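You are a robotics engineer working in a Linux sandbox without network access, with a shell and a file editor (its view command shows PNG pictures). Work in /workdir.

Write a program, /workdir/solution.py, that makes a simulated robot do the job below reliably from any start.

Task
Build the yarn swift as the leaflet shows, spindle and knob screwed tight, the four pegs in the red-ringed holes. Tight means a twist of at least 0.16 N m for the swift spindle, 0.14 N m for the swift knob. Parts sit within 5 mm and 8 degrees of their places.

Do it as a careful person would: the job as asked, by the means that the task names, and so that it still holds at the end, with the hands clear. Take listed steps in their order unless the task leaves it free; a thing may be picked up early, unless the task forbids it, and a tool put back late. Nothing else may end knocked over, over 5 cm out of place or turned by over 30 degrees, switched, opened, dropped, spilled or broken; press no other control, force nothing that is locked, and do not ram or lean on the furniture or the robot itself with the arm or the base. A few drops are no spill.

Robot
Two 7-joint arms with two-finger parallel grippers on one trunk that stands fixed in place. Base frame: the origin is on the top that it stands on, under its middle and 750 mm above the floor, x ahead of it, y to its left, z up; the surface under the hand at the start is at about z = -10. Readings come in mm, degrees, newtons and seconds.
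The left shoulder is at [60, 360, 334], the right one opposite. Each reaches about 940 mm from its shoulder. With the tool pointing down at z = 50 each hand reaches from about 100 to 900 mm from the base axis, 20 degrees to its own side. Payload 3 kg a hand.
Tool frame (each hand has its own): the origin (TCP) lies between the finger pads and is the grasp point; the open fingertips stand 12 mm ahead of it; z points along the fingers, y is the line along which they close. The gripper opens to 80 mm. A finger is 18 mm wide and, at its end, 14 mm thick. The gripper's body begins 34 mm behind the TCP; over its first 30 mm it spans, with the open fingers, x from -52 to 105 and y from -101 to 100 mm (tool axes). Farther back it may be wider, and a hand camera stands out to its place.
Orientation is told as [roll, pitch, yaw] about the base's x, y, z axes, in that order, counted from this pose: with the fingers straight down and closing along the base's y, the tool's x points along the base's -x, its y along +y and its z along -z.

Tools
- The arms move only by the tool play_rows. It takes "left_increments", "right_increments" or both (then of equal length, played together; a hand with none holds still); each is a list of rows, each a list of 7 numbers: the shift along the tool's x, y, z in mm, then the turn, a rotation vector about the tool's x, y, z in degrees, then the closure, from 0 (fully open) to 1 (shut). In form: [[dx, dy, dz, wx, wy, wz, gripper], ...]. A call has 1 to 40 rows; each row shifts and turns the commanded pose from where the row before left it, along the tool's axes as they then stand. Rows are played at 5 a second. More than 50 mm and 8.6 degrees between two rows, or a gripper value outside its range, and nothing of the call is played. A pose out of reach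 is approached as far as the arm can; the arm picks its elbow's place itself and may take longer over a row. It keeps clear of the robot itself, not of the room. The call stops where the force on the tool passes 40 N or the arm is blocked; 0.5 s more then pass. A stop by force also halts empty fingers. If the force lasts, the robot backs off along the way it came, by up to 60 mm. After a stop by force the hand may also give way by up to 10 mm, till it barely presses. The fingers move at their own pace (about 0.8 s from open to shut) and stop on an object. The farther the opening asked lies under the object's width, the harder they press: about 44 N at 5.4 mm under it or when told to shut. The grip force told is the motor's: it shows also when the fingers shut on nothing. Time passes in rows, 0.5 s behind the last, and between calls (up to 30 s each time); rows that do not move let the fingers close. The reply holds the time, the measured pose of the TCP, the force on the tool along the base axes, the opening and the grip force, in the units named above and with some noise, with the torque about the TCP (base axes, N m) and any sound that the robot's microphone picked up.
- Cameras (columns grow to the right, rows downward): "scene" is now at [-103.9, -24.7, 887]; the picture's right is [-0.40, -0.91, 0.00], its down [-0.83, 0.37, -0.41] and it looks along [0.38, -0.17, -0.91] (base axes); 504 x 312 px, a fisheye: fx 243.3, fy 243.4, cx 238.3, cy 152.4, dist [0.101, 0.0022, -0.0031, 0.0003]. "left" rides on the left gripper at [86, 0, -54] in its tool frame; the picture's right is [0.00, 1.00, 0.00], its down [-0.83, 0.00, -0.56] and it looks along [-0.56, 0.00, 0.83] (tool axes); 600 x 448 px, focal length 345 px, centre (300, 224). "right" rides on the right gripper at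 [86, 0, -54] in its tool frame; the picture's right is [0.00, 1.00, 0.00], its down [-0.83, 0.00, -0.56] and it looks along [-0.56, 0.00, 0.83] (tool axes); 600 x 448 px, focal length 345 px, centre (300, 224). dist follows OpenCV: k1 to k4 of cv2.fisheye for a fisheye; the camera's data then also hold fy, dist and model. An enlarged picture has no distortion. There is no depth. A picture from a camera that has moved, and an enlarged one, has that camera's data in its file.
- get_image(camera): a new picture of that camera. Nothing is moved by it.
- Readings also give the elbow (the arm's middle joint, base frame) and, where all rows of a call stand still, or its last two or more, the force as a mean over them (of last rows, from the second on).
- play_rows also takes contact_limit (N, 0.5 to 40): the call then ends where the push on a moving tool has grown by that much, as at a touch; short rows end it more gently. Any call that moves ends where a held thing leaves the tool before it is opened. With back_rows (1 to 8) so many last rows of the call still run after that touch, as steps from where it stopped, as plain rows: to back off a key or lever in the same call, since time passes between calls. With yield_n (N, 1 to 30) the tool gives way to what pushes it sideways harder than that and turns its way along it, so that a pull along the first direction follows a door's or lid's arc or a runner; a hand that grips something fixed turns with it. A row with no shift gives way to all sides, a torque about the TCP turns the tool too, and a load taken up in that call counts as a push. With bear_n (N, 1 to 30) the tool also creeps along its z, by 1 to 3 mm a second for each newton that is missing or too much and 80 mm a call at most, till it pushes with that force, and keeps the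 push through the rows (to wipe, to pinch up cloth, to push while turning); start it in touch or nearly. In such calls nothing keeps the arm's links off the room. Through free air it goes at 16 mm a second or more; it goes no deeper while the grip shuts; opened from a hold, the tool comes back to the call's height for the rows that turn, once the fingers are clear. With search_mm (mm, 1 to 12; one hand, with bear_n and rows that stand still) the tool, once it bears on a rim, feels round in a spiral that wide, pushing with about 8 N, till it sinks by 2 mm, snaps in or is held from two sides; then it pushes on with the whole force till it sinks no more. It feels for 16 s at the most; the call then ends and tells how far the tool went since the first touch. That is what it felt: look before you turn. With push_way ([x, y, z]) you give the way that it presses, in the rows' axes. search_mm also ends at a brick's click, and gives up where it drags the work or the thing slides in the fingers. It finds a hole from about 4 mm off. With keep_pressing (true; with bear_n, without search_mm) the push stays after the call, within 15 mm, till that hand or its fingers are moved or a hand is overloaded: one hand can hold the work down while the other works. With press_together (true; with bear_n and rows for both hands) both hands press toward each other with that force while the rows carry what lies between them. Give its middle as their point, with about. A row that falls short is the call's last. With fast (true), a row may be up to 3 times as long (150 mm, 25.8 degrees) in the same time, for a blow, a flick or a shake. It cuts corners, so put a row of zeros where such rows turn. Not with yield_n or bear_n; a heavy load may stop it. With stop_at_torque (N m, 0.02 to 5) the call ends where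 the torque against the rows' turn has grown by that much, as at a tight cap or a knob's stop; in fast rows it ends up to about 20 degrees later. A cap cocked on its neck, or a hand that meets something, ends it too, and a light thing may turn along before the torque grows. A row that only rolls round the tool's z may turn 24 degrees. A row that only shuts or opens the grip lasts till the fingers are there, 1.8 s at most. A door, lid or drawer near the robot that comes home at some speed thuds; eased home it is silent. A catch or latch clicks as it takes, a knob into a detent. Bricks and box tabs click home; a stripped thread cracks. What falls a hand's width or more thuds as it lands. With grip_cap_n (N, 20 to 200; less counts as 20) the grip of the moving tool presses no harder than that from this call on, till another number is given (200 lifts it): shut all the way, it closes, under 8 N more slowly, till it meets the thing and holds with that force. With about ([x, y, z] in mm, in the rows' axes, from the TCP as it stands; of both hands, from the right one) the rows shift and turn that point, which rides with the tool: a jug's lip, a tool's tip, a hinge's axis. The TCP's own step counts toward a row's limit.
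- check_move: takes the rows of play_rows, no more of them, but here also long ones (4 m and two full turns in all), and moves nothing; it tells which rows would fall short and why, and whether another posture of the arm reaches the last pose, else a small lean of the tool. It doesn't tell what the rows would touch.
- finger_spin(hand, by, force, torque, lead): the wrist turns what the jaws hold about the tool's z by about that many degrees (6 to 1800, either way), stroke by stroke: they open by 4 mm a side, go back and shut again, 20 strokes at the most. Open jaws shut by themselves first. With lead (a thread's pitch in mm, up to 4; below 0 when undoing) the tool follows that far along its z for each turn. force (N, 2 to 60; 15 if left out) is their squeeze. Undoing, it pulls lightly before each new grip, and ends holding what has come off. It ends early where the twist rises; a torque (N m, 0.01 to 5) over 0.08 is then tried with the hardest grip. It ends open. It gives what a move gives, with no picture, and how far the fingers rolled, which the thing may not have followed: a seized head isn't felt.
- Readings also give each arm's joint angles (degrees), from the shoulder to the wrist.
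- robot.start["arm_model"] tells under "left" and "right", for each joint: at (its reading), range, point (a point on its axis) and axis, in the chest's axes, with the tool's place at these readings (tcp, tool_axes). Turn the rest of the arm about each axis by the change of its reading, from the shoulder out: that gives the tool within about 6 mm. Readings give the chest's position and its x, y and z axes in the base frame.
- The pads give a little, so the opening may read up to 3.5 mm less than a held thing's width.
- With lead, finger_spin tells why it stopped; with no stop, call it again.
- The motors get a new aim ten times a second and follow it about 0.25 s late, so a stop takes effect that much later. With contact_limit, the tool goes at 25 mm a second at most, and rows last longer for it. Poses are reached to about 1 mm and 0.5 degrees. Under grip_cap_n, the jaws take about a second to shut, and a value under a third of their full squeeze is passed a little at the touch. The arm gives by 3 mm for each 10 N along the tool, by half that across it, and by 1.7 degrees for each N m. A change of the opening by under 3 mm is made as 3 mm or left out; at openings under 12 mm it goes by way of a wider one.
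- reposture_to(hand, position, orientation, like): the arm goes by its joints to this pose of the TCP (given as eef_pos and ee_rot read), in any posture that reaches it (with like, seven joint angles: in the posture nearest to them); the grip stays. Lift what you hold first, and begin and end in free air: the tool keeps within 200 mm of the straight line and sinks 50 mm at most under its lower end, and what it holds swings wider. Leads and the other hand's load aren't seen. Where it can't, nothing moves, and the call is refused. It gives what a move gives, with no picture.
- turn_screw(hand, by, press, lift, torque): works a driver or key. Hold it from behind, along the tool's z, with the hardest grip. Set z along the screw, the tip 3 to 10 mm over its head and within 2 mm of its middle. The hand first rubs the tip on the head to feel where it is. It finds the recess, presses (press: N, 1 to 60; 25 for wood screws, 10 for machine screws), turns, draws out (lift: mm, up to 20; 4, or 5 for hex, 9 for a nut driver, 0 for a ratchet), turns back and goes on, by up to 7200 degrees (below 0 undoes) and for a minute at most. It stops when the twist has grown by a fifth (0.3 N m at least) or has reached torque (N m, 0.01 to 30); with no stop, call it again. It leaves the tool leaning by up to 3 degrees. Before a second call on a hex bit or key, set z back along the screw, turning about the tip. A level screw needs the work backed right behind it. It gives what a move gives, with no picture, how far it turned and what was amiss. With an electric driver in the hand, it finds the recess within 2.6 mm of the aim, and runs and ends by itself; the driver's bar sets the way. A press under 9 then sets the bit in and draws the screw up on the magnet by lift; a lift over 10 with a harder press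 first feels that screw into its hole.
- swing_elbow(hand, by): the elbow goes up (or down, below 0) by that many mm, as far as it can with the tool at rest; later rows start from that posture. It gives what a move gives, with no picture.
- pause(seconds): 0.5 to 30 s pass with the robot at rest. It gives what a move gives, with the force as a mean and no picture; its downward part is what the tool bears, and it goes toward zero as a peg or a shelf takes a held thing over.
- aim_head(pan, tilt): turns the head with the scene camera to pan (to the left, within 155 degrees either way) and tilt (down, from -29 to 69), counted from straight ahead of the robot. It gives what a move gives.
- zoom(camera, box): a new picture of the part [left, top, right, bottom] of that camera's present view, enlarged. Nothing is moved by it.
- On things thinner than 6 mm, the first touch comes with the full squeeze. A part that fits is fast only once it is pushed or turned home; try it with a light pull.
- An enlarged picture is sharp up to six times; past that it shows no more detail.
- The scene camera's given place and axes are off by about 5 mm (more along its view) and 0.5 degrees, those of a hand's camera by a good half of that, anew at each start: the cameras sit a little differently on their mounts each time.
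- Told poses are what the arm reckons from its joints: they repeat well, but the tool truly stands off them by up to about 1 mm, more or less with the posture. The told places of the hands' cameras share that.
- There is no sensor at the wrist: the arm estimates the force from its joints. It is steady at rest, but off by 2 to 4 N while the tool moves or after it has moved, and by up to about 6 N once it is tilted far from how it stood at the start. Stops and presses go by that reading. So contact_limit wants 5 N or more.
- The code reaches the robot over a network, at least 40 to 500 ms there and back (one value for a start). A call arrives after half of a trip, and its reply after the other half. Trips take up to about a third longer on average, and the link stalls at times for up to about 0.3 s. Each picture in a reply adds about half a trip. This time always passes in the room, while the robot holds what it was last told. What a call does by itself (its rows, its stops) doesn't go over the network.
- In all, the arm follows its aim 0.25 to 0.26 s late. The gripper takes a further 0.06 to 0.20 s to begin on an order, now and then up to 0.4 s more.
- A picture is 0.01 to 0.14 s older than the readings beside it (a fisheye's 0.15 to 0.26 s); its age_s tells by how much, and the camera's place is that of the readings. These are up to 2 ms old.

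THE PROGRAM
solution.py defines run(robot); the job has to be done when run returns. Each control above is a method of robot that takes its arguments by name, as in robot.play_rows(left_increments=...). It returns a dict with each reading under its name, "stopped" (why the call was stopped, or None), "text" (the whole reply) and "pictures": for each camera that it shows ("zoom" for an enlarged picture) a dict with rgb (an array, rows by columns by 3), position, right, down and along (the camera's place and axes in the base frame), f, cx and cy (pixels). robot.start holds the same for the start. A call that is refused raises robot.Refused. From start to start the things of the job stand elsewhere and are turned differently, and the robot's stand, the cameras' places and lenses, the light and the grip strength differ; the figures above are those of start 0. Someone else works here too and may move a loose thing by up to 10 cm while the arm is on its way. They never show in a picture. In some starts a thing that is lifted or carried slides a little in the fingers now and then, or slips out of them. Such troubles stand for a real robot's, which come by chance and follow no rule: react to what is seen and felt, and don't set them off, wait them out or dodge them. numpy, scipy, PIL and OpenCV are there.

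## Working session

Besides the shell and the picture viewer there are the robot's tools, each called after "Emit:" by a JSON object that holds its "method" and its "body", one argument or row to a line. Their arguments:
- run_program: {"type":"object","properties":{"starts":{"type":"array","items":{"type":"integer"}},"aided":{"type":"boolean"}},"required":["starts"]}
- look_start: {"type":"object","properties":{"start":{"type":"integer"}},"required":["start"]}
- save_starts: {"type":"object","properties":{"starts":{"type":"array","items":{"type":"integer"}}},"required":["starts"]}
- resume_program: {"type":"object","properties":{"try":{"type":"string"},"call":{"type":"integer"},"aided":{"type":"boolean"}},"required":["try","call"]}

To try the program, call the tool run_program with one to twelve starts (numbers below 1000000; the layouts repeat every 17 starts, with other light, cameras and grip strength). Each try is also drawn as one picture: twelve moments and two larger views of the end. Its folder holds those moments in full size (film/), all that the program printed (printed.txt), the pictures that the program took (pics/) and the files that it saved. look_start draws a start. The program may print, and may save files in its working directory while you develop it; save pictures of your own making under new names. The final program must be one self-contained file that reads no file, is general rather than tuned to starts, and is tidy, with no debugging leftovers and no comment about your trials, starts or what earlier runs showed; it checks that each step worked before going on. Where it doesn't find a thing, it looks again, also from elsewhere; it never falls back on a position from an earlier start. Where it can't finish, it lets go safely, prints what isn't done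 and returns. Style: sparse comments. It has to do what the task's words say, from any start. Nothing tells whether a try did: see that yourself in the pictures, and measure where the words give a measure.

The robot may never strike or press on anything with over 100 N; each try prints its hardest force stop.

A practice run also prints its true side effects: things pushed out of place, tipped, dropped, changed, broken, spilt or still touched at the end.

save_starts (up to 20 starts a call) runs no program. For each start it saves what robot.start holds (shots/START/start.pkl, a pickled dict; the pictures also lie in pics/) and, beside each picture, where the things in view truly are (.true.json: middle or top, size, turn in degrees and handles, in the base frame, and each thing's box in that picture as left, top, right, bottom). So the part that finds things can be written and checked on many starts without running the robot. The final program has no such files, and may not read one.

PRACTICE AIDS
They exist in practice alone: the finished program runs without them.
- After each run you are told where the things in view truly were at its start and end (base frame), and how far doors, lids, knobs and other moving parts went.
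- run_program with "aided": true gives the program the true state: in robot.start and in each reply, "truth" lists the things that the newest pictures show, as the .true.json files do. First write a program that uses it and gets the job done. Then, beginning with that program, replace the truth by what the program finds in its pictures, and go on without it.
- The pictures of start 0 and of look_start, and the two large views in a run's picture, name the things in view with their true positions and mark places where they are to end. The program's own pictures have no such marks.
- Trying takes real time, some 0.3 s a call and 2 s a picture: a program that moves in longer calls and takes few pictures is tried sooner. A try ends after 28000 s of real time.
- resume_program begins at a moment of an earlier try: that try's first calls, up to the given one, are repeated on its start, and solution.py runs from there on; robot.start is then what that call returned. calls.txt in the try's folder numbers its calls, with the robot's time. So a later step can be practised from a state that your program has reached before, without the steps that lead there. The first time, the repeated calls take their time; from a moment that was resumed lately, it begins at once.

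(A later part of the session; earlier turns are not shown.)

```bash
cd /workdir && ls -la . src dev runs && cat src/p1_geometry.py src/p2_shapes.py
```

```text
.:
total 36
drwxr-xr-x  8 agent agent 4096 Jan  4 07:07 .
drwxr-xr-x 22 root  root  4096 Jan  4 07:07 ..
drwxr-xr-x  3 agent agent 4096 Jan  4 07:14 dev
drwxr-xr-x  2 agent agent 4096 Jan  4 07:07 pics
drwxr-xr-x 21 agent agent 4096 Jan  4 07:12 runs
drwxr-xr-x 25 agent agent 4096 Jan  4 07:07 shots
-rw-r--r--  1 agent agent 1119 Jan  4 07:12 solution.py
drwxr-xr-x  2 agent agent 4096 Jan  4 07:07 src
drwxr-xr-x  3 agent agent 4096 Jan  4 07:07 start0

dev:
total 56
drwxr-xr-x 3 agent agent 4096 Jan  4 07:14 .
drwxr-xr-x 8 agent agent 4096 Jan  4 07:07 ..
drwxr-xr-x 2 agent agent 4096 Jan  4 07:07 __pycache__
-rw-r--r-- 1 agent agent 3253 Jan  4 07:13 aid.py
-rw-r--r-- 1 agent agent 6287 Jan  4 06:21 bundle.py
-rw-r--r-- 1 agent agent  878 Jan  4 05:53 env.py
-rw-r--r-- 1 agent agent  812 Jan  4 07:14 findtest.py
-rw-r--r-- 1 agent agent  250 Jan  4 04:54 io_.py
-rw-r--r-- 1 agent agent 2735 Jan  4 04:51 kin.py
-rw-r--r-- 1 agent agent 4424 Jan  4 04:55 lib.py
-rw-r--r-- 1 agent agent  737 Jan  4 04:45 mont.py
-rw-r--r-- 1 agent agent 1009 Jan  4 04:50 topview.py

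runs:
total 84
drwxr-xr-x 21 agent agent 4096 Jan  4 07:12 .
drwxr-xr-x  8 agent agent 4096 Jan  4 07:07 ..
drwxr-xr-x  2 agent agent 4096 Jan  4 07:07 002_start11
drwxr-xr-x  2 agent agent 4096 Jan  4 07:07 003_start11
drwxr-xr-x  2 agent agent 4096 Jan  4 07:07 004_start11
drwxr-xr-x  2 agent agent 4096 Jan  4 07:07 005_start11
drwxr-xr-x  2 agent agent 4096 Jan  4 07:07 007_start12
drwxr-xr-x  2 agent agent 4096 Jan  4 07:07 008_start12
drwxr-xr-x  2 agent agent 4096 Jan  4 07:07 009_start12
drwxr-xr-x  2 agent agent 4096 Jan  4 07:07 010_start12
drwxr-xr-x  2 agent agent 4096 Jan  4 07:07 011_start12
drwxr-xr-x  2 agent agent 4096 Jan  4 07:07 012_start12
drwxr-xr-x  2 agent agent 4096 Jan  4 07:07 013_start12
drwxr-xr-x  2 agent agent 4096 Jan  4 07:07 014_start12
drwxr-xr-x  2 agent agent 4096 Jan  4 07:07 015_start12
drwxr-xr-x  2 agent agent 4096 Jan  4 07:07 016_start12
drwxr-xr-x  2 agent agent 4096 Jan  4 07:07 017_start12
drwxr-xr-x  2 agent agent 4096 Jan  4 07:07 018_start12
drwxr-xr-x  2 agent agent 4096 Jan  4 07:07 018_start3
drwxr-xr-x  5 agent agent 4096 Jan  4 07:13 019_start100
drwxr-xr-x  5 agent agent 4096 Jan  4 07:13 019_start101

src:
total 60
drwxr-xr-x 2 agent agent 4096 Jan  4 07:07 .
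drwxr-xr-x 8 agent agent 4096 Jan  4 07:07 ..
-rw-r--r-- 1 agent agent 2904 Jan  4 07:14 p1_geometry.py
-rw-r--r-- 1 agent agent 8012 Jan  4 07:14 p2_shapes.py
-rw-r--r-- 1 agent agent 9100 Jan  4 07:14 p3_vision.py
-rw-r--r-- 1 agent agent 6947 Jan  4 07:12 p4_kinematics.py
-rw-r--r-- 1 agent agent 9824 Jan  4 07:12 p5_arm.py
-rw-r--r-- 1 agent agent 4658 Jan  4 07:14 p6_cell.py
"""Builds the yarn swift: spindle, washer, dark arm, pale arm, knob and four pegs.

Things are found by matching the edges of their shapes in the pictures. Each move is planned
against a model of the arms and the things, and each step is checked by sight or touch.
Lengths are in mm, angles in degrees, poses are 4 x 4 matrices in the base frame.
"""
import itertools

import cv2
import numpy as np
from numpy.linalg import inv, norm
from scipy.sparse.csgraph import dijkstra
from scipy.spatial import cKDTree
from scipy.spatial.transform import Rotation

X, Y, Z = np.eye(3)
DOWN = np.diag([-1., 1., -1., 1.])


class Setback(Exception):
    """A step did not work out and may be tried again."""


# ---------------------------------------------------------------- geometry

def unit(v):
    return v / np.maximum(norm(v, axis=-1, keepdims=True), 1e-9)


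def dot(a, b):
    return (a * b).sum(-1)


def shift(*p):
    T = np.eye(4)
    T[:3, 3] = np.ravel(p)
    return T


def spin(axis, angle=1.):
    T = np.eye(4)
    T[:3, :3] = Rotation.from_rotvec(np.multiply(axis, angle), degrees=True).as_matrix()
    return T


def frame(origin, z, x):
    T = shift(origin)
    z = unit(np.array(z, float))
    x = unit(x - z * dot(z, np.array(x)))
    T[:3, :3] = np.stack([x, np.cross(z, x), z], 1)
    return T


def carry(T, points):
    return np.asarray(points) @ np.swapaxes(T[..., :3, :3], -1, -2) + (
        T[..., None, :3, 3] if T.ndim > 2 else T[:3, 3])


def rotvec(T):
    return Rotation.from_matrix(T[..., :3, :3]).as_rotvec(degrees=True)


def heading(v):
    return np.degrees(np.arctan2(v[1], v[0]))


def lean(T):
    return np.degrees(np.arccos(np.clip(T[2, 2], -1, 1)))


def between(A, B, step, angle=8.):
    """Poses on the straight way from A to B, both included."""
    turn, way = rotvec(inv(A) @ B), B[:3, 3] - A[:3, 3]
    count = int(np.ceil(max(norm(way) / step, norm(turn) / angle, 1)))
    return [shift(way * t) @ A @ spin(turn, t) for t in np.linspace(0, 1, count + 1)]


def solid_distance(points, solids):
    """Distance to the nearest solid; a solid is (pose, half sizes, radius added in its plan)."""
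    if not solids:
        return np.full(points.shape[:-1], 1e3)
    poses, half, radius = (np.array(part, np.float32) for part in zip(*solids))
    flat = points.reshape(-1, 3).astype(np.float32)
    local = (flat - poses[:, None, :3, 3]) @ poses[:, :3, :3]
    x, y, z = np.moveaxis(abs(local) - half[:, None], -1, 0)

    def corner(a, b):
        return np.hypot(np.maximum(a, 0), np.maximum(b, 0)) + np.minimum(np.maximum(a, b), 0)
    return corner(corner(x, y) - radius[:, None], z).min(0).reshape(points.shape[:-1])


def drum(radius, low, high, x=0., y=0.):
    return shift(x, y, (low + high) / 2), np.array([0, 0, (high - low) / 2]), radius


def brick(low, high, radius=0.):
    return shift(np.add(low, high) / 2), np.subtract(high, low) / 2, radius


# ---------------------------------------------------------------- shapes, at the kit's nominal size

def circle(radius, height, step, x=0.):
    a = np.linspace(0, 2 * np.pi, max(12, int(2 * np.pi * radius / step)), endpoint=False)
    cos, sin = np.cos(a), np.sin(a)
    return np.stack([x + radius * cos, radius * sin, height + 0 * a, -sin, cos, 0 * a], 1)


def stroke(a, b, step):
    a, way = np.array(a, float), np.subtract(b, a)
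    count = max(1, int(round(norm(way) / step)))
    t = (np.arange(count)[:, None] + .5) / count
    return np.hstack([a + t * way, np.tile(unit(way), (count, 1))])


class Shape:
    """Gives its edges as rows of a point and a direction."""

    def edges(self, eye, step):
        edges = np.vstack(self.outline(eye, step))
        rays = edges[:, None, :3] + unit(eye - edges[:, None, :3]) * np.geomspace(.6, 130, 30)[:, None]
        return edges[~self.holds(*np.moveaxis(rays, -1, 0)).any(1)]


class Turned(Shape):
    """A turned part. Its profile lists radius, height and whether a line shows there."""

    def __init__(self, profile, solids, rings=()):
        self.r, self.h, self.line = np.array([(0, profile[0][1], 0), *profile, (0, profile[-1][1], 0)]).T
        self.solids, self.rings = solids, rings

    def holds(self, x, y, z):
        return np.hypot(x, y) < np.interp(z, self.h + 1e-4 * np.arange(len(self.h)), self.r) - .25

    def outline(self, eye, step):
        r, h, dr, dh = self.r, self.h, np.diff(self.r), np.diff(self.h)
        parts = [circle(*ring, step) for ring in self.rings]
        for i in range(1, len(r) - 1):
            ring = circle(r[i], h[i], step)
            reach = ring[:, :2] @ eye[:2] / r[i] - r[i]
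            below, above = (dh[k] * reach > dr[k] * (eye[2] - h[i]) for k in (i - 1, i))
            parts.append(ring[(below != above) | (below & (self.line[i] > 0))])
            if dh[i] > 0:
                cos = (r[i] + dr[i] / dh[i] * (eye[2] - h[i])) / max(norm(eye[:2]), 1e-6)
                for a in np.arctan2(eye[1], eye[0]) + np.arccos(cos) * np.array([-1, 1]) if abs(cos) < 1 else ():
                    parts.append(stroke(*[(r[k] * np.cos(a), r[k] * np.sin(a), h[k]) for k in (i, i + 1)], step))
        return parts


class Bar(Shape):
    """An arm of the swift, along x, with its notch up or down."""
    HOLES, THICK = (110, 140, 170), 22.
    solids = [brick((-190, -15, 0), (190, 15, 22))]

    def __init__(self, notch_up):
        self.notch_up = notch_up

    def holds(self, x, y, z):
        notch = (abs(x) < 16) & ((z > 10.7) if self.notch_up else (z < 11.3))
        return (abs(x) < 189.7) & (abs(y) < 14.7) & (z > .3) & (z < 21.7) & ~notch

    def outline(self, eye, step):
        back, face = (0, 22) if self.notch_up else (22, 0)
        parts = [circle(6.5, 11 if self.notch_up else 22, step / 2)]
        for s in (-1, 1):
            parts += [circle(5.5, 22, step / 2, s * x) for x in self.HOLES]
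            parts += [circle(10.5, 22, step / 2, s * 140), stroke((-190, s * 15, back), (190, s * 15, back), step * 2),
                      stroke((-15, s * 15, 11), (15, s * 15, 11), step), stroke((s * 17, -15, 22), (s * 17, 15, 22), step)]
            parts += [stroke((s * 17, y, face), (s * 190, y, face), step * 2) for y in (-15, 15)]
            parts += [stroke((s * 190, -15, z), (s * 190, 15, z), step) for z in (0, 22)]
        return parts


class Tent(Shape):
    """The leaflet's stand: its front edge lies along x and it leans back toward y."""
    solids = [(shift(0, 93 - 42 * side, 125) @ spin(X, 90 - 19 * side), np.array([208, 140, 12]), 0.) for side in (-1, 1)]

    def holds(self, x, y, z):
        return z < -1

    def outline(self, eye, step):
        corners = [(-203, 0, 2), (203, 0, 2), (203, 90, 256), (-203, 90, 256)]
        return [stroke(corners[i - 1], corners[i], step) for i in range(4)]


PEG_TOP = [(9, 16, 1), (9, 21, 0), (6.5, 29, 0), (6.5, 99.8, 0), (9.3, 108.1, 0), (6, 116, 1)]
PEG_SOLIDS = [drum(9, 16, 24), drum(6.5, 0, 116), drum(9.3, 104, 114)]
STANDS = {'washer on block': [drum(32, -24, -16), drum(14, -24, 0), drum(6, 0, 8)], 'peg in block': [drum(38, -5, 16)]}
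SHAPES = {
    'foot': Turned([(83, 0, 0), (84.9, 1.7, 0), (84.8, 31, 0), (81.8, 36, 0), (60.6, 49.7, 0), (21.8, 52.3, 1),
                    (21.8, 55.7, 1), (4.9, 56, 0), (4.9, 67, 0), (4.2, 67.7, 0), (3.9, 69.8, 1)],
                   [drum(85, 0, 38), drum(70, 0, 48), drum(22, 0, 55), drum(5, 0, 70)]),
    'spindle': Turned([(16, 0, 1), (16, 16, 1), (18, 24.8, 0), (18, 60, 0), (13.1, 68.2, 0), (18, 78, 0),
                       (18, 85.2, 1), (5.9, 85.3, 0), (5.9, 113.2, 1), (4, 113.4, 0), (4, 123.5, 0), (3.3, 125, 1)],
                      [drum(18, 0, 85), drum(6, 0, 125)]),
    'washer': Turned([(28, 0, 1), (28, 4, 1)], [drum(28, 0, 4)], rings=[(6.5, 4)]),
    'washer on block': Turned([(31.3, -24, 0), (32, -23.2, 0), (32, -16.6, 0), (31, -16, 0), (14, -16, 0), (14, 0, 0),
                               (28, 0, 1), (28, 4, 1)], [drum(28, 0, 4)] + STANDS['washer on block'], rings=[(6.5, 4)]),
    'knob': Turned([(11, 0, 1), (11, 13, 0), (15.9, 17.1, 0), (15.9, 28.7, 0), (14.3, 31.7, 0), (6, 36, 0)],
                   [drum(11, 0, 36), drum(16, 15, 33)]),
    'peg': Turned([(3.5, 0, 0), (5, 2.5, 0), (5, 16, 0)] + PEG_TOP, PEG_SOLIDS),
    'peg in block': Turned(PEG_TOP, PEG_SOLIDS + STANDS['peg in block']),
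    'ring': Turned([(10.5, 21.9, 0), (10.5, 22, 1)], [], rings=[(5.6, 22)]),
    'dark arm': Bar(notch_up=True),
    'pale arm': Bar(notch_up=False),
    'leaflet': Tent(),
}


def lying(radius, middle):
    return shift(0, 0, radius) @ spin(Y, 90) @ shift(0, 0, -middle)


# The ways in which a thing can rest on the table, the usual one first:
# its shape, its pose, the step of the turns to try, and the slack of the search.
RESTS = {
    'foot': [('foot', np.eye(4), 360, 3.)],
    'washer': [('washer on block', shift(0, 0, 24), 360, 2.), ('washer', np.eye(4), 360, 2.)],
    'knob': [('knob', np.eye(4), 360, 2.), ('knob', lying(16, 20), 20, 2.)],
    'spindle': [('spindle', lying(18, 55), 7.5, 3.), ('spindle', np.eye(4), 360, 2.)],
    'peg': [('peg in block', shift(0, 0, 5), 360, 1.6), ('peg', lying(9.2, 58), 6, 2.5)],
    'leaflet': [('leaflet', np.eye(4), 5, 12.)],
}
for _kind in ('dark arm', 'pale arm'):
    RESTS[_kind] = [(_kind, shift(-140, 0, 0), 2, 3.), (_kind, shift(0, 11, 15) @ spin(X, 90), 3, 5.),
                    (_kind, shift(0, 0, 22) @ spin(X, 180), 3, 5.)]


def scaled(T, scale):
    return shift(T[:3, 3] * (scale - 1)) @ T


def place_solids(T, solids, scale=1.):
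    return [(T @ scaled(P, scale), half * scale, r * scale) for P, half, r in solids]


class Thing:
    def __init__(self, kind, form, pose, scale):
        self.kind, self.form, self.pose, self.scale = kind, form, pose, scale
        self.score = 0.

    @property
    def shape(self):
        return SHAPES[self.form]

    @property
    def spot(self):
        return self.pose[:3, 3]

    @property
    def middle(self):
        return carry(self.pose, self.balls()[:, :3].mean(0))

    def at(self, *point):
        return carry(self.pose, np.multiply(point, self.scale))

    def solids(self):
        return place_solids(self.pose, self.shape.solids, self.scale)

    def edges(self, eye, step, move=np.eye(4)):
        T = move @ self.pose
        edges = self.shape.edges(carry(inv(T), eye) / self.scale, step)
        return np.hstack([carry(T, edges[:, :3] * self.scale), edges[:, 3:] @ T[:3, :3].T])

    def balls(self):
        """Balls that cover it, in its own frame."""
        if isinstance(self.shape, Turned):
            radius, low, high = self.shape.r.max(), self.shape.h[0], self.shape.h[-1]
            end = min(radius, high - low) / 2
            balls = [(0, 0, z, radius) for z in np.linspace(low + end, high - end, 6)]
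        else:
            balls = [(x, 0, 11, 19) for x in np.linspace(-178, 178, 15)]
        return np.column_stack([np.multiply(balls, self.scale), np.full(len(balls), 25)])
```

```bash
cd /workdir && cat src/p3_vision.py src/p4_kinematics.py
```

```text
# ---------------------------------------------------------------- seeing

class View:
    """One undistorted picture with its camera, and the solids that may hide things in it."""

    def __init__(self, picture, correction=np.eye(4), blockers=()):
        self.pose = correction @ frame(picture['position'], picture['along'], np.array(picture['right']))
        self.f, self.middle = picture['f'], np.array([picture['cx'], picture['cy']]) - .5
        mix = np.array([[.33, .33, .33], [.8, -.8, 0], [.3, .3, -.6]], np.float32)
        colours = picture['rgb'].astype(np.float32) @ mix.T
        self.colours = colours / (np.median(colours[..., 0]) / 2 + 55)
        self.size = np.array(colours.shape[1::-1])
        self.blockers, self.blurs, self.fields = list(blockers), {}, {}

    @property
    def eye(self):
        return self.pose[:3, 3]

    def pixels(self, points, pose=None):
        p = carry(inv(self.pose if pose is None else pose), points)
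        return self.middle + self.f * p[..., :2] / np.maximum(p[..., 2:], 1)

    def frames(self, points, margin=3):
        uv = self.pixels(points)
        return ((uv > margin) & (uv < self.size - 1 - margin)).all(-1)

    def pixel_size(self, point):
        return max(dot(point - self.eye, self.pose[:3, 2]), 40) / self.f

    def normals(self, edges):
        along = self.pixels(edges[:, :3] + .1 * edges[:, 3:]) - self.pixels(edges[:, :3])
        return unit(along[:, ::-1] * [1, -1])

    def blurred(self, sigma):
        sigma = round(sigma, 1)
        if sigma not in self.blurs:
            self.blurs[sigma] = cv2.GaussianBlur(self.colours, (0, 0), sigma)
        return self.blurs[sigma]

    def field(self, spread):
        """The direction of the edges round each pixel, as a vector of twice their angle."""
        spread = 2 ** (round(2 * np.log2(spread)) / 2)
        if spread not in self.fields:
            sigma = max(.7, spread / 3)
            du, dv = (cv2.Sobel(self.blurred(sigma), -1, *way, scale=sigma / 8) for way in ((1, 0), (0, 1)))
            uu, vv, uv = dot(du, du), dot(dv, dv), dot(du, dv)
            field = np.dstack([uu - vv, 2 * uv]) / (uu + vv + .02 ** 2 + 3 * np.median(uu + vv))[..., None]
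            self.fields[spread] = cv2.GaussianBlur(field, (0, 0), spread)
        return self.fields[spread]

    def hides(self, points, solids):
        way, hidden = unit(self.eye - points), np.zeros(len(points), bool)
        far, t = norm(self.eye - points, axis=1) - 30, np.full(len(points), 1.5)
        for _ in range(24):
            room = solid_distance(points + way * np.minimum(t, far)[:, None], solids)
            hidden |= room < -.3
            t += np.maximum(room, 1.5 + .02 * t)
        return hidden

    def expected_edges(self, thing, solids, move=np.eye(4)):
        edges = thing.edges(self.eye, np.clip(7 * self.pixel_size(thing.spot), 1, 4), move)
        edges = edges[self.frames(edges[:, :3])]
        return edges[~self.hides(edges[:, :3], self.blockers + solids)] if len(edges) else edges

    def colour(self, points):
        """Median brightness, redness and yellowness at those of the points that are in the picture."""
        u, v = np.round(self.pixels(points[self.frames(points)])).astype(int).T
        return np.median(self.blurred(1)[v, u], axis=0) if len(u) else np.zeros(3)

    def nearest_edges(self, edges, reach):
        """For each expected edge point: how far aside a real edge runs, and how clear that is."""
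        step = max(1., reach / 6)
        offsets = np.arange(-int(reach / step) - 2, int(reach / step) + 3) * step
        normal = self.normals(edges)[:, None]
        spots = self.pixels(edges[:, :3])[:, None] + normal * offsets[:, None]
        left, middle, right = (
            cv2.remap(self.blurred(.7 * step), np.float32(spots + side * step * normal[..., ::-1] * [1, -1]), None,
                      cv2.INTER_LINEAR, borderMode=cv2.BORDER_REPLICATE) for side in (-1.5, 0, 1.5))
        strip = (left + middle + right) / 3
        slope = norm(strip[:, 2:] - strip[:, :-2], axis=-1) / 2
        before, peak, after = slope[:, :-2], slope[:, 1:-1], slope[:, 2:]
        sharp = (peak >= before) & (peak > after) & (peak > norm(right - left, axis=-1)[:, 2:-2] / 2)
        aside = offsets[2:-2] + step * (after - before) / np.maximum(2 * (2 * peak - before - after), 1e-6)
        best = np.arange(len(edges)), (sharp * np.sqrt(peak) * np.exp(-(offsets[2:-2] / reach) ** 2)).argmax(1)
        clear = (sharp * peak ** 2 / (peak ** 2 + .018 ** 2))[best]
        return np.where(clear > 0, aside[best], 0), clear


def redness(view, hole, scale):
    """How much redder it is just round a hole than a little farther out."""
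    ring, wood = (view.colour(hole + circle(radius * scale, 0, 3)[:, :3]) for radius in (8.2, 13))
    return (ring[1] - ring[2]) / (ring[0] + .2) - (wood[1] - wood[2]) / (wood[0] + .2)


def nudge(pivot, x):
    """A small move (shift, then rotation vector) given in the frame `pivot`."""
    return pivot @ shift(x[:3]) @ spin(x[3:6]) @ inv(pivot)


def solve(observe, spread, reach):
    """Finds the numbers x, expected at 0 +- spread, that lay the model's edges on the pictures' edges.

    observe(x) lists (view, edges, project), where project(x) gives those edges' pixels.
    Returns x and the share of the expected edges that was seen.
    """
    spread = np.array(spread, float)
    free, x = np.flatnonzero(spread), np.zeros(len(spread))
    for window in reach * np.array([1, .7, .45, .25, .1, 0]):
        terms = []
        for view, edges, project in observe(x):
            if len(edges) < 6:
                continue
            size = view.pixel_size(edges[:, :3].mean(0))
            pixels = max(window / size, 2.5, .6 / size)
            aside, clear = view.nearest_edges(edges, pixels)
            normal, here = view.normals(edges), project(x)
            J = np.stack([dot(project(x + .001 * np.eye(len(x))[i]) - here, normal) / .001 for i in free], 1)
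            terms.append(np.column_stack([aside, clear, np.full(len(edges), pixels / 3.5),
                                          np.full(len(edges), min(1, 40 / len(edges))), J]))
        if not terms:
            return x, 0.
        terms = np.vstack(terms)
        (aside, clear, noise, share), J = terms.T[:4], terms[:, 4:]
        miss = aside / 2
        for _ in range(5):
            weight = share * clear / (noise ** 2 + miss ** 2)
            step = np.linalg.solve((J.T * weight) @ J + np.diag(spread[free] ** -2),
                                   (J.T * weight) @ aside - x[free] / spread[free] ** 2)
            miss = aside - J @ step
        x[free] += step
    return x, float((clear * np.exp(-(miss / noise / 1.6) ** 2)).sum() / (len(miss) + 6))


def fit(view, things, spread, reach, pivot=None, solids=()):
    """The move that lays the things on their picture, and its score.

    spread is the doubt in their shift and turn about `pivot`; solids may hide them.
    """
    pivot = shift(things[0].middle) if pivot is None else pivot

    def observe(x):
        move = nudge(pivot, x)
        edges = np.vstack([view.expected_edges(thing, [*solids] + place_solids(
            move, [solid for other in things if other is not thing for solid in other.solids()]), move) for thing in things])
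        yield view, edges, lambda y: view.pixels(carry(nudge(pivot, y) @ inv(move), edges[:, :3]))

    x, score = solve(observe, spread, reach)
    return nudge(pivot, x), score


def search(view, thing, turns, spots, slack, count):
    """The most promising moves of a thing, from the origin to one of the spots and by one of the turns."""
    best, which = np.full(len(spots), -1.), np.zeros(len(spots))
    tiles = np.unique(np.floor(spots[:, :2] / (.2 * view.eye[2] + 15 * slack)), axis=0, return_inverse=True)[1].ravel()
    for members in (np.flatnonzero(tiles == i) for i in np.unique(tiles)):
        middle = spots[members].mean(0)
        moves = np.float32((spots[members] - middle) @ view.pose[:3, :3])
        field = view.field(slack / view.pixel_size(middle + thing.spot))
        for turn in turns:
            edges = thing.edges(view.eye, 2.5 * slack, shift(middle) @ spin(Z, turn))
            edges = edges[::max(1, len(edges) // 50)]
            p = np.float32(carry(inv(view.pose), edges[:, :3]))
            zoom = np.float32(view.f) / np.maximum(p[:, 2] + moves[:, 2:], 1)
            u, v = ((p[:, i] + moves[:, i:i + 1]) * zoom + np.float32(view.middle[i]) for i in (0, 1))
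            nu, nv = view.normals(edges).T
            wanted = np.float32(np.stack([nu * nu - nv * nv, 2 * nu * nv], 1)).ravel()
            score = cv2.remap(field, u, v, cv2.INTER_LINEAR).reshape(len(members), -1) @ wanted / len(edges)
            better = score > best[members]
            best[members[better]], which[members[better]] = score[better], turn
    found = []
    while len(found) < count and len(best) and best.max() > .03:
        i = best.argmax()
        found.append(shift(spots[i]) @ spin(Z, which[i]))
        best[norm(spots - spots[i], axis=1) < 5 * slack] = -1
    return found


# ---------------------------------------------------------------- the robot's body

SIDES = {'left': 1, 'right': -1}
LOWEST = np.array([-164, -99, -164, 6, -164, -33, -209.])
HIGHEST = np.array([164, 99, 164, 174, 164, 179, 119.])
UPPER_ARM, ELBOW, FOREARM, WRIST, HAND = 316., 82.5, 384., 88., 207.
FIXTURES = [drum(55, -20, 75), brick((-100, -32, 75), (80, 32, 135)), drum(70, -20, 1000, x=-135)]
for _y in (-360, 360):
    FIXTURES += [brick((-100, _y - 95, -20), (150, _y + 95, 5)), drum(60, 0, 390, 60, _y),
                 brick((-25, _y - 5, 0), (60, _y + 5, 130), 70)]
# A ball is a middle, a radius and the room wanted round it.
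HAND_BALLS = np.array(
    [(0, y, z, 21, 25) for y in range(-81, 82, 27) for z in (-55, -78)]
    + [(-34, 0, -66, 21, 25), (48, 0, -66, 22, 25), (87, 0, -58, 27, 25)]
    + [(0, y, -125, 30, 25) for y in (-55, 55)] + [(0, 0, z, 48, 30) for z in (-130, -175, -225)], float)


def finger_balls(gap):
    return np.array([(0, side * (gap / 2 + out), z, r, 10) for side in (-1, 1)
                     for out, z, r in ((7, 4, 8.5), (9, -10, 10.5), (13, -25, 13))])


def finger_solids(gap):
    return [brick((-x, side * (gap / 2 + out) - out, low), (x, side * (gap / 2 + out) + out, high))
            for side in (-1, 1) for x, out, low, high in ((9.5, 7.7, -6, 12.7), (10, 10, -18, -6), (11, 14, -45, -18))]


def pad_edges(gap):
    """The edges of the dark finger pads that the hand's camera sees, in the tool's frame."""
    lines = [((8.8, 2, 9.6), (8.8, 8, 9.6)), ((8.8, 9.36, -4), (8.8, 9.36, 8)), ((8.8, 2, -5.46), (8.8, 6, -5.46)),
             ((7, 8.17, -5.46), (-7, 8.17, -5.46)), ((-8.7, 1.5, -5.46), (-8.7, 6.5, -5.46))]
    return np.vstack([stroke(*(np.add(line, (0, gap / 2, 0)) * (1, side, 1)), .6) for line in lines for side in (-1, 1)])


def place_balls(T, balls):
    middles = carry(T, balls[:, :3])
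    return np.concatenate([middles, np.broadcast_to(balls[:, 3:], middles.shape[:-1] + (2,))], -1)


def ball_solids(balls):
    return [drum(r, z - .8 * r, z + .8 * r, x, y) for x, y, z, r, _ in balls]


def ball_distance(balls, others):
    """Room between each ball's middle and the nearest of the other balls."""
    return (norm(balls[..., :, None, :3] - others[..., None, :, :3], axis=-1) - others[..., None, :, 3]).min(-1)


def turned(v, axis, angle):
    a = np.radians(angle)[:, None]
    return v * np.cos(a) + np.cross(axis, v) * np.sin(a) + axis * dot(axis, v)[:, None] * (1 - np.cos(a))


def signed_angle(a, b, axis):
    return np.degrees(np.arctan2(dot(np.cross(a, b), axis), dot(a, b)))


class Linkage:
    """Kinematics of one arm, for many postures at once."""

    def __init__(self, side):
        self.shoulder = np.array([60., 360. * side, 334.])
        self.sense = np.array([-side, 1] * 3 + [-side], float)

    def chain(self, q):
        """A point on each joint's axis, the axes, and the tool's pose."""
        q = np.atleast_2d(q) * self.sense
        axes = [np.tile(Y, (len(q), 1)), np.tile(Z, (len(q), 1))]
        for angle in q.T:
            axes.append(turned(axes[-2], axes[-1], angle))
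        _, a1, a2, a3, a4, a5, a6, z, y = axes
        shoulder = self.shoulder + 0 * a1
        elbow = shoulder + UPPER_ARM * a3 + ELBOW * np.cross(a4, a3)
        wrist = elbow + FOREARM * a5 - ELBOW * np.cross(a4, a5)
        flange = wrist - WRIST * np.cross(a6, z)
        tool = np.tile(np.eye(4), (len(q), 1, 1))
        tool[:, :3] = np.stack([np.cross(y, z), y, z, flange + HAND * z], -1)
        return (np.stack([shoulder] * 3 + [elbow, wrist, wrist, flange], 1),
                np.stack([a1, a2, a3, a4, a5, a6, z], 1), tool)

    def balls(self, q):
        """Balls that cover the links, the shoulder's two first, and the tool's pose."""
        points, axes, tool = self.chain(q)
        joint, along, offset, radius = np.array([
            (0, 1, -65, 60), (0, 1, 65, 60), (0, 2, 220, 62), (3, 3, -45, 62), (3, 3, 45, 62),
            (4, 4, -290, 62), (4, 4, -210, 62), (4, 4, -130, 62), (4, 5, -50, 55), (4, 5, 50, 55)]).T
        middle = points[:, joint] + axes[:, along] * offset[:, None]
        return np.dstack([middle, radius + 0 * middle[..., 0], 40 + 0 * middle[..., 0]]), tool

    def postures(self, T, step=2.):
        """All postures that put the tool at T, stepping through the last joint."""
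        q7 = np.tile(np.arange(LOWEST[6], HIGHEST[6], step) * self.sense[6], 2)
        branch = np.repeat([1, -1], len(q7) // 2)
        x, y, z, p = T[:3].T
        cos, sin = np.cos(np.radians(q7))[:, None], np.sin(np.radians(q7))[:, None]
        x6, a6 = cos * x - sin * y, sin * x + cos * y
        span = p - HAND * z + WRIST * x6 - self.shoulder
        a, b = UPPER_ARM * FOREARM - ELBOW ** 2, (UPPER_ARM + FOREARM) * ELBOW
        with np.errstate(invalid='ignore'):
            stretch = (dot(span, span) - UPPER_ARM ** 2 - FOREARM ** 2) / 2 - ELBOW ** 2
            q4 = np.arctan2(b, a) + np.arccos(stretch / np.hypot(a, b))
            cos, sin = np.cos(q4)[:, None], np.sin(q4)[:, None]
            ahead = UPPER_ARM * cos + ELBOW * sin + FOREARM
            q6 = np.arctan2(-dot(span, x6), span @ z) + branch * np.arccos(
                ahead[:, 0] / np.hypot(dot(span, x6), span @ z))
        a5 = np.cos(q6)[:, None] * z - np.sin(q6)[:, None] * x6
        across = (span - ahead * a5) / (ELBOW * cos - UPPER_ARM * sin - ELBOW)
        a4, a3 = np.cross(a5, across), cos * a5 - sin * across
        found = []
        for way in (1, -1):
            q1 = np.arctan2(way * a3[:, 1], way * a3[:, 0])
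            a2 = np.stack([-np.sin(q1), np.cos(q1), 0 * q1], 1)
            found.append(np.stack([
                np.degrees(q1), way * np.degrees(np.arccos(np.clip(a3[:, 2], -1, 1))),
                signed_angle(a2, a4, a3), np.degrees(q4), signed_angle(a4, a6, a5),
                (np.degrees(q6) + 90) % 360 - 90, q7], 1))
        q = np.vstack(found) * self.sense
        return q[((q > LOWEST) & (q < HIGHEST)).all(1)]

    def follow(self, q, T):
        """The postures after a short move of the tool to T, and by how much they miss it."""
        for _ in range(3):
            points, axes, tool = self.chain(q)
            miss = np.hstack([(T[:3, 3] - tool[:, :3, 3]) / 300, np.radians(rotvec(T @ inv(tool)))])
            J = np.dstack([np.cross(axes, tool[:, None, :3, 3] - points) / 300, axes])
            step = J @ np.linalg.solve(np.swapaxes(J, 1, 2) @ J + 1e-4 * np.eye(6), miss[..., None])
            q = q + np.degrees(step[..., 0]) * self.sense
        return q, norm(miss, axis=1) * 300


def strain(q):
    """How awkward a posture is: elbow swung aside, or joints near their ends."""
    room = np.minimum(q - LOWEST, HIGHEST - q) - [6, 6, 6, 3, 6, 6, 6]
    cost = abs(q) @ [.02, 0, .15, 0, .1, 0, 0] + 12 * (np.clip(1 - room / [25, 15, 25, 8, 25, 20, 25], 0, 1) ** 2).sum(-1)
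    return cost + .15 * np.maximum(abs(q[..., 0]) - 100, 0) + np.where(room.min(-1) < 0, np.inf, 0)
```

```bash
cd /workdir && cat src/p5_arm.py src/p6_cell.py
```

```text
# ---------------------------------------------------------------- one arm

class Arm:
    def __init__(self, cell, name):
        self.cell, self.name, self.side = cell, name, SIDES[name]
        self.linkage = Linkage(self.side)
        self.closure = float(np.clip(1 - self.gap / 80, 0, 1))
        self.load, self.hold = None, None
        picture = cell.robot.start['pictures'][name]
        self.lens = {key: picture[key] for key in ('f', 'cx', 'cy')}
        self.size = np.array(picture['rgb'].shape[1::-1])
        self.mount = inv(self.tool) @ frame(picture['position'], picture['along'], np.array(picture['right']))
        self.mount_error = np.eye(4)
        self.rest = np.array([-28., -22, 0, 125, 0, 62, -10])

    def reading(self, key):
        return np.array(self.cell.readings[f'{self.name}_{key}'], float)

    @property
    def other(self):
        return next(arm for arm in self.cell.arms if arm is not self)

    @property
    def joints(self):
        return self.reading('joint angles')

    @property
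    def gap(self):
        return float(self.reading('finger_gap'))

    @property
    def tool(self):
        turn = Rotation.from_euler('xyz', self.reading('ee_rot'), degrees=True)
        return shift(self.reading('eef_pos')) @ spin(turn.as_rotvec(degrees=True)) @ DOWN

    def tool_balls(self):
        load = [place_balls(self.hold, self.load.balls())] if self.load else []
        return np.vstack([HAND_BALLS, finger_balls(self.gap), *load])

    def body(self, q=None):
        links, tool = self.linkage.balls(self.joints if q is None else q)
        return np.vstack([links[0], place_balls(tool[0], self.tool_balls())])

    # planning

    def crowding(self, q, carried, solids, other, floor):
        """For each posture and ball: 0 with all the room it wants, 1 at a touch."""
        links, tool = self.linkage.balls(q)
        balls = np.hstack([links[:, 2:], place_balls(tool, carried)])
        room = np.minimum(solid_distance(balls[..., :3], solids), ball_distance(balls, other) - 10)
        first, last = links.shape[1] - 2, links.shape[1] - 2 + len(HAND_BALLS)
        room[:, first:] = np.minimum(room[:, first:], ball_distance(balls[:, first:], links[:, :3]))
        room[:, :last] = np.minimum(room[:, :last], balls[:, :last, 2] - self.cell.table)
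        return np.maximum(1 - (np.minimum(room, balls[..., 2] - floor) - balls[..., 3]) / balls[..., 4], 0)

    def reach(self, path, gap, solids, limit=np.inf, other=None):
        """The cost of running the tool through the poses of `path`, and the posture to begin in."""
        carried = np.vstack([HAND_BALLS, finger_balls(gap)])
        poses = [path[-1]] + [T for a, b in zip(path[::-1], path[-2::-1]) for T in between(a, b, 40, 20)[1:]]
        balls = place_balls(np.array(poses), carried)
        if (solid_distance(balls[..., :3], solids) - balls[..., 3] < .1 * balls[..., 4]).any():
            return np.inf, None
        q = self.linkage.postures(path[-1])
        q = q[np.argsort(strain(q))]
        q = q[np.unique(np.round(q[:, [0, 2]] / 25), axis=0, return_index=True)[1]] if len(q) else q
        q = q[np.argsort(strain(q))][:8]
        q = q[strain(q) < limit]
        if not len(q):
            return np.inf, None
        track, cost = [q], strain(q)
        for T in poses[1:]:
            q, miss = self.linkage.follow(q, T)
            swing = abs(q - track[-1]).max(1)
            cost = np.maximum(cost, strain(q) + np.where((miss < .5) & (swing < 30), 0, np.inf))
            track.append(q)
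        other = self.other.body(self.other.rest) if other is None else other
        crowding = self.crowding(np.vstack(track), carried, solids, other, -np.inf).reshape(len(track), len(q), -1).max(0)
        cost = cost + 10 * (crowding ** 2).sum(1) + np.where(crowding.max(1) < .9, 0, np.inf)
        return cost.min(), q[cost.argmin()]

    def route(self, goal, floor, avoid):
        """Postures that lead to `goal` through free air."""
        carried, solids, other = self.tool_balls(), self.cell.solids(), self.other.body()
        nodes = [self.joints, goal]
        for q in nodes[:2]:
            T = self.linkage.chain(q)[2][0]
            for height in (40, 80, 120, 160, 200, 240):
                q = self.linkage.follow(np.atleast_2d(q), shift(0, 0, height) @ T)[0][0]
                nodes.append(q)
        for q1, (q2, q4), share in itertools.product(range(-30, 91, 30), ((-35, 138), (-10, 118)), (0, .5, 1)):
            nodes.append([q1, q2, 0, q4, 0, 180 - q2 - q4, goal[6] + share * (self.joints[6] - goal[6])])
        nodes = np.array(nodes)
        nodes = nodes[(np.arange(len(nodes)) < 2) | np.isfinite(strain(nodes))]
        allowed = np.maximum(self.crowding(nodes[:2], carried, solids, other, floor).max(0) + .05, .3)
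        length = norm((nodes[:, None] - nodes) * [1, 1, 1, 1, .6, .6, .3], axis=-1) + 15
        checked = set()
        while True:
            before = dijkstra(length, indices=0, return_predecessors=True)[1]
            if before[1] < 0:
                raise Setback(f'no free way for the {self.name} arm')
            way = [1]
            while way[0]:
                way.insert(0, before[way[0]])
            legs = set(zip(way, way[1:])) - checked
            if not legs:
                return nodes[way]
            for i, j in legs:
                track = np.linspace(nodes[i], nodes[j], 2 + int(abs(nodes[i] - nodes[j]).max() / 3))
                refused = any(abs(track - q).max(1).min() < 4 for q in avoid)
                if refused or (self.crowding(track, carried, solids, other, floor) > allowed).any():
                    length[i, j] = np.inf
                checked.add((i, j))

    # moving

    def travel(self, goal):
        """Goes to a posture, above all that stands on the table."""
        avoid = []
        while len(avoid) < 3:
            way = self.route(goal, self.cell.floor, avoid)
            try:
                for a, b in zip(way, way[1:]):
                    steps = np.linspace(a, b, 2 + int(abs(a - b)[:6].max() / 45))
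                    for last, q in zip(steps, steps[1:]):
                        T = self.linkage.chain(q)[2][0]
                        angles = Rotation.from_matrix((T @ DOWN)[:3, :3]).as_euler('xyz', degrees=True)
                        reply = self.cell.call('reposture_to', hand=self.name, position=T[:3, 3].tolist(),
                                               orientation=angles.tolist(), like=q.tolist())
                        if reply['stopped']:
                            raise Setback(f'the {self.name} arm was stopped: {reply["stopped"]}')
                self.play([[0] * 6])
                return
            except self.cell.robot.Refused:
                avoid.append((last + q) / 2)
        raise Setback(f'the {self.name} arm found no way')

    def park(self):
        if abs(self.joints - self.rest).max() > 6:
            self.travel(self.rest)

    def play(self, rows, **options):
        """Plays rows of shift and turn at the present closure; tells why they stopped, if they did."""
        rows = [[*map(float, row), self.closure] for row in rows]
        for first in range(0, len(rows), 40):
            reply = self.cell.call('play_rows', **{f'{self.name}_increments': rows[first:first + 40]}, **options)
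            if reply['stopped']:
                return reply['stopped']
        return None

    def move(self, goal, step=30., **options):
        """Moves the tool in a straight line."""
        poses = between(self.tool, goal, step, 7)
        steps = [inv(a) @ b for a, b in zip(poses, poses[1:])]
        return self.play([[*T[:3, 3], *rotvec(T)] for T in steps] + [[0] * 6], **options)

    def go(self, goal, touch=10., exact=False):
        """Moves through air that should be free, and makes sure of arriving."""
        for attempt in range(4):
            miss = inv(self.tool) @ goal
            if norm(miss[:3, 3]) < (.25 if exact else 1.5) and norm(rotvec(miss)) < (.2 if exact else 1):
                return
            start = self.tool
            if self.move(goal, **({'contact_limit': touch} if touch else {})):
                self.move(shift(unit(start[:3, 3] - goal[:3, 3]) * 15) @ self.tool)
                raise Setback(f'the {self.name} hand met something')
        if norm(miss[:3, 3]) > 2:
            raise Setback(f'the {self.name} hand fell short')

    def rise(self, height):
        self.move(shift(0, 0, height) @ self.tool)

    def open(self, gap):
        self.closure = float(np.clip(1 - gap / 80, 0, 1))
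        self.play([[0] * 6] * 2)

    def shut(self, cap=200.):
        self.closure = 1.
        self.play([[0] * 6] * 3, grip_cap_n=cap)

    # looking

    def look(self, points=None, margin=15.):
        """A picture from the hand's camera, enlarged on the given points."""
        tool = self.tool
        box = np.array([[0, 0], self.size])
        if points is not None:
            p = carry(inv(tool @ self.mount), np.atleast_2d(points))
            depth = np.maximum(p[:, 2:], 30)
            uv = [self.lens['cx'], self.lens['cy']] + self.lens['f'] * (p[:, :2] + margin * np.array([[[-1]], [[1]]])) / depth
            low, high = np.clip(uv.min((0, 1)), 0, self.size), np.clip(uv.max((0, 1)), 0, self.size)
            half = self.size / 2 * max(((high - low) / self.size).max(), .22)
            middle = np.clip((low + high) / 2, half, self.size - half)
            box = np.array([middle - half, middle + half])
        picture = self.cell.call('zoom', camera=self.name, box=np.round(box).astype(int).ravel().tolist())['pictures']['zoom']
        links = np.vstack([self.body()[:5], self.other.body()])
        return View(picture, tool @ self.mount_error @ inv(tool),
                    FIXTURES + place_solids(tool, finger_solids(self.gap)) + ball_solids(links))


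# ---------------------------------------------------------------- the robot and what it knows

AREA = np.array([(-100., -740.), (720., 740.)])


class Cell:
    def __init__(self, robot):
        self.robot, self.readings = robot, robot.start
        self.things, self.furniture, self.mirages = [], list(FIXTURES), []
        self.table, self.scale, self.floor = -5., 1., 300.
        self.arms = [Arm(self, name) for name in SIDES]

    def call(self, name, **arguments):
        reply = getattr(self.robot, name)(**arguments)
        if 'left_eef_pos' in reply:
            self.readings = reply
        return reply

    def solids(self, skip=()):
        skip = [*skip] + [arm.load for arm in self.arms]
        return self.furniture + [solid for thing in self.things if thing not in skip for solid in thing.solids()]

    def park(self):
        for arm in sorted(self.arms, key=lambda arm: -arm.side * arm.tool[1, 3]):
            arm.park()

    def overview(self):
        """The table from the head, put together from enlarged pictures."""
        self.park()
        self.call('aim_head', pan=0, tilt=68)
        whole = self.call('get_image', camera='scene')['pictures']['scene']
        size, middle = np.array(whole['rgb'].shape[1::-1]), np.array([whole['cx'], whole['cy']])
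        boxes = [(-.9, -.7, .9, .45)] + [(u - .28, v - .19, u + .28, v + .19) for u in (-.5, .5, 0) for v in (.2, -.15)]
        picture = dict(whole, f=850., cx=850., cy=650., rgb=np.zeros((1050, 1700, 3), np.uint8))
        for box in boxes:
            box = np.clip(middle + whole['f'] * np.reshape(box, (2, 2)), 0, size)
            part = self.call('zoom', camera='scene', box=np.round(box).astype(int).ravel().tolist())['pictures']['zoom']
            k = picture['f'] / part['f']
            warp = np.array([[k, 0, picture['cx'] - .5 - k * (part['cx'] - .5)], [0, k, picture['cy'] - .5 - k * (part['cy'] - .5)]])
            cv2.warpAffine(part['rgb'], warp, (1700, 1050), picture['rgb'], cv2.INTER_LINEAR, cv2.BORDER_TRANSPARENT)
        return View(picture, blockers=[solid for arm in self.arms for solid in ball_solids(arm.body())])

    def viewpoint(self, arm, point, distance, turns, slants=(34, 20, 8)):
        """The cost and the posture of the best way to aim a hand's camera at a point."""
        best = np.inf, None
        for slant, turn in itertools.product(slants, turns):
            camera = shift(point) @ spin(Z, turn) @ DOWN @ spin(Y, -slant) @ shift(0, 0, -distance) @ spin(Z, 90)
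            cost, q = arm.reach([camera @ inv(arm.mount)], arm.gap, self.solids())
            best = min(best, (cost + .2 * abs(slant - slants[0]), q), key=lambda option: option[0])
        return best

    def refine(self, view, thing, solids, reach):
        """A copy of a loose thing, moved to where it fits the picture best."""
        tip = 6 if thing.kind == 'knob' and lean(thing.pose) > 45 else 1 if thing.form == 'peg in block' else .1
        move, score = fit(view, [thing], [reach * 2, reach * 2, 1, tip, tip, 4], reach, solids=solids)
        found = Thing(thing.kind, thing.form, move @ thing.pose, thing.scale)
        found.score = score
        return found

    def candidates(self, view, kind, rest, solids, area=AREA, scale=None, count=8):
        """The likeliest places of a kind of thing that rests in a given way, the best first."""
        form, T, step, slack = rest
        scale = scale or self.scale
        coarse, spots = (np.mgrid[area[0, 0]:area[1, 0]:pitch, area[0, 1]:area[1, 1]:pitch, :1].reshape(3, -1).T
                         + self.table * Z for pitch in (20, 1.3 * slack))
        seen = coarse + 12 * Z
        seen = view.frames(seen, -20) & ~view.hides(seen + unit(view.eye - seen) * 15, view.blockers + solids)
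        spots = spots[cKDTree(coarse[seen]).query(spots, distance_upper_bound=25)[0] < 25]
        thing = Thing(kind, form, scaled(T, scale), scale)
        if not len(spots):
            return []
        if isinstance(thing.shape, Bar) and lean(T) < 45:
            rings = [T[:3, 3] for T in search(view, Thing('ring', 'ring', np.eye(4), scale), [0], spots, 2., 40)]
            rings.sort(key=lambda ring: -redness(view, ring + 22 * scale * Z, scale))
            moves = [T for ring in rings[:count // 2 + 1]
                     for T in search(view, thing, np.arange(0, 360, step), ring[None], slack, 1)]
        else:
            moves = search(view, thing, np.arange(0, 360, step), spots, slack, count)
        found = [self.refine(view, Thing(kind, form, move @ thing.pose, scale), solids, 1.5 * slack) for move in moves]
        return sorted(found, key=lambda thing: -thing.score)
```

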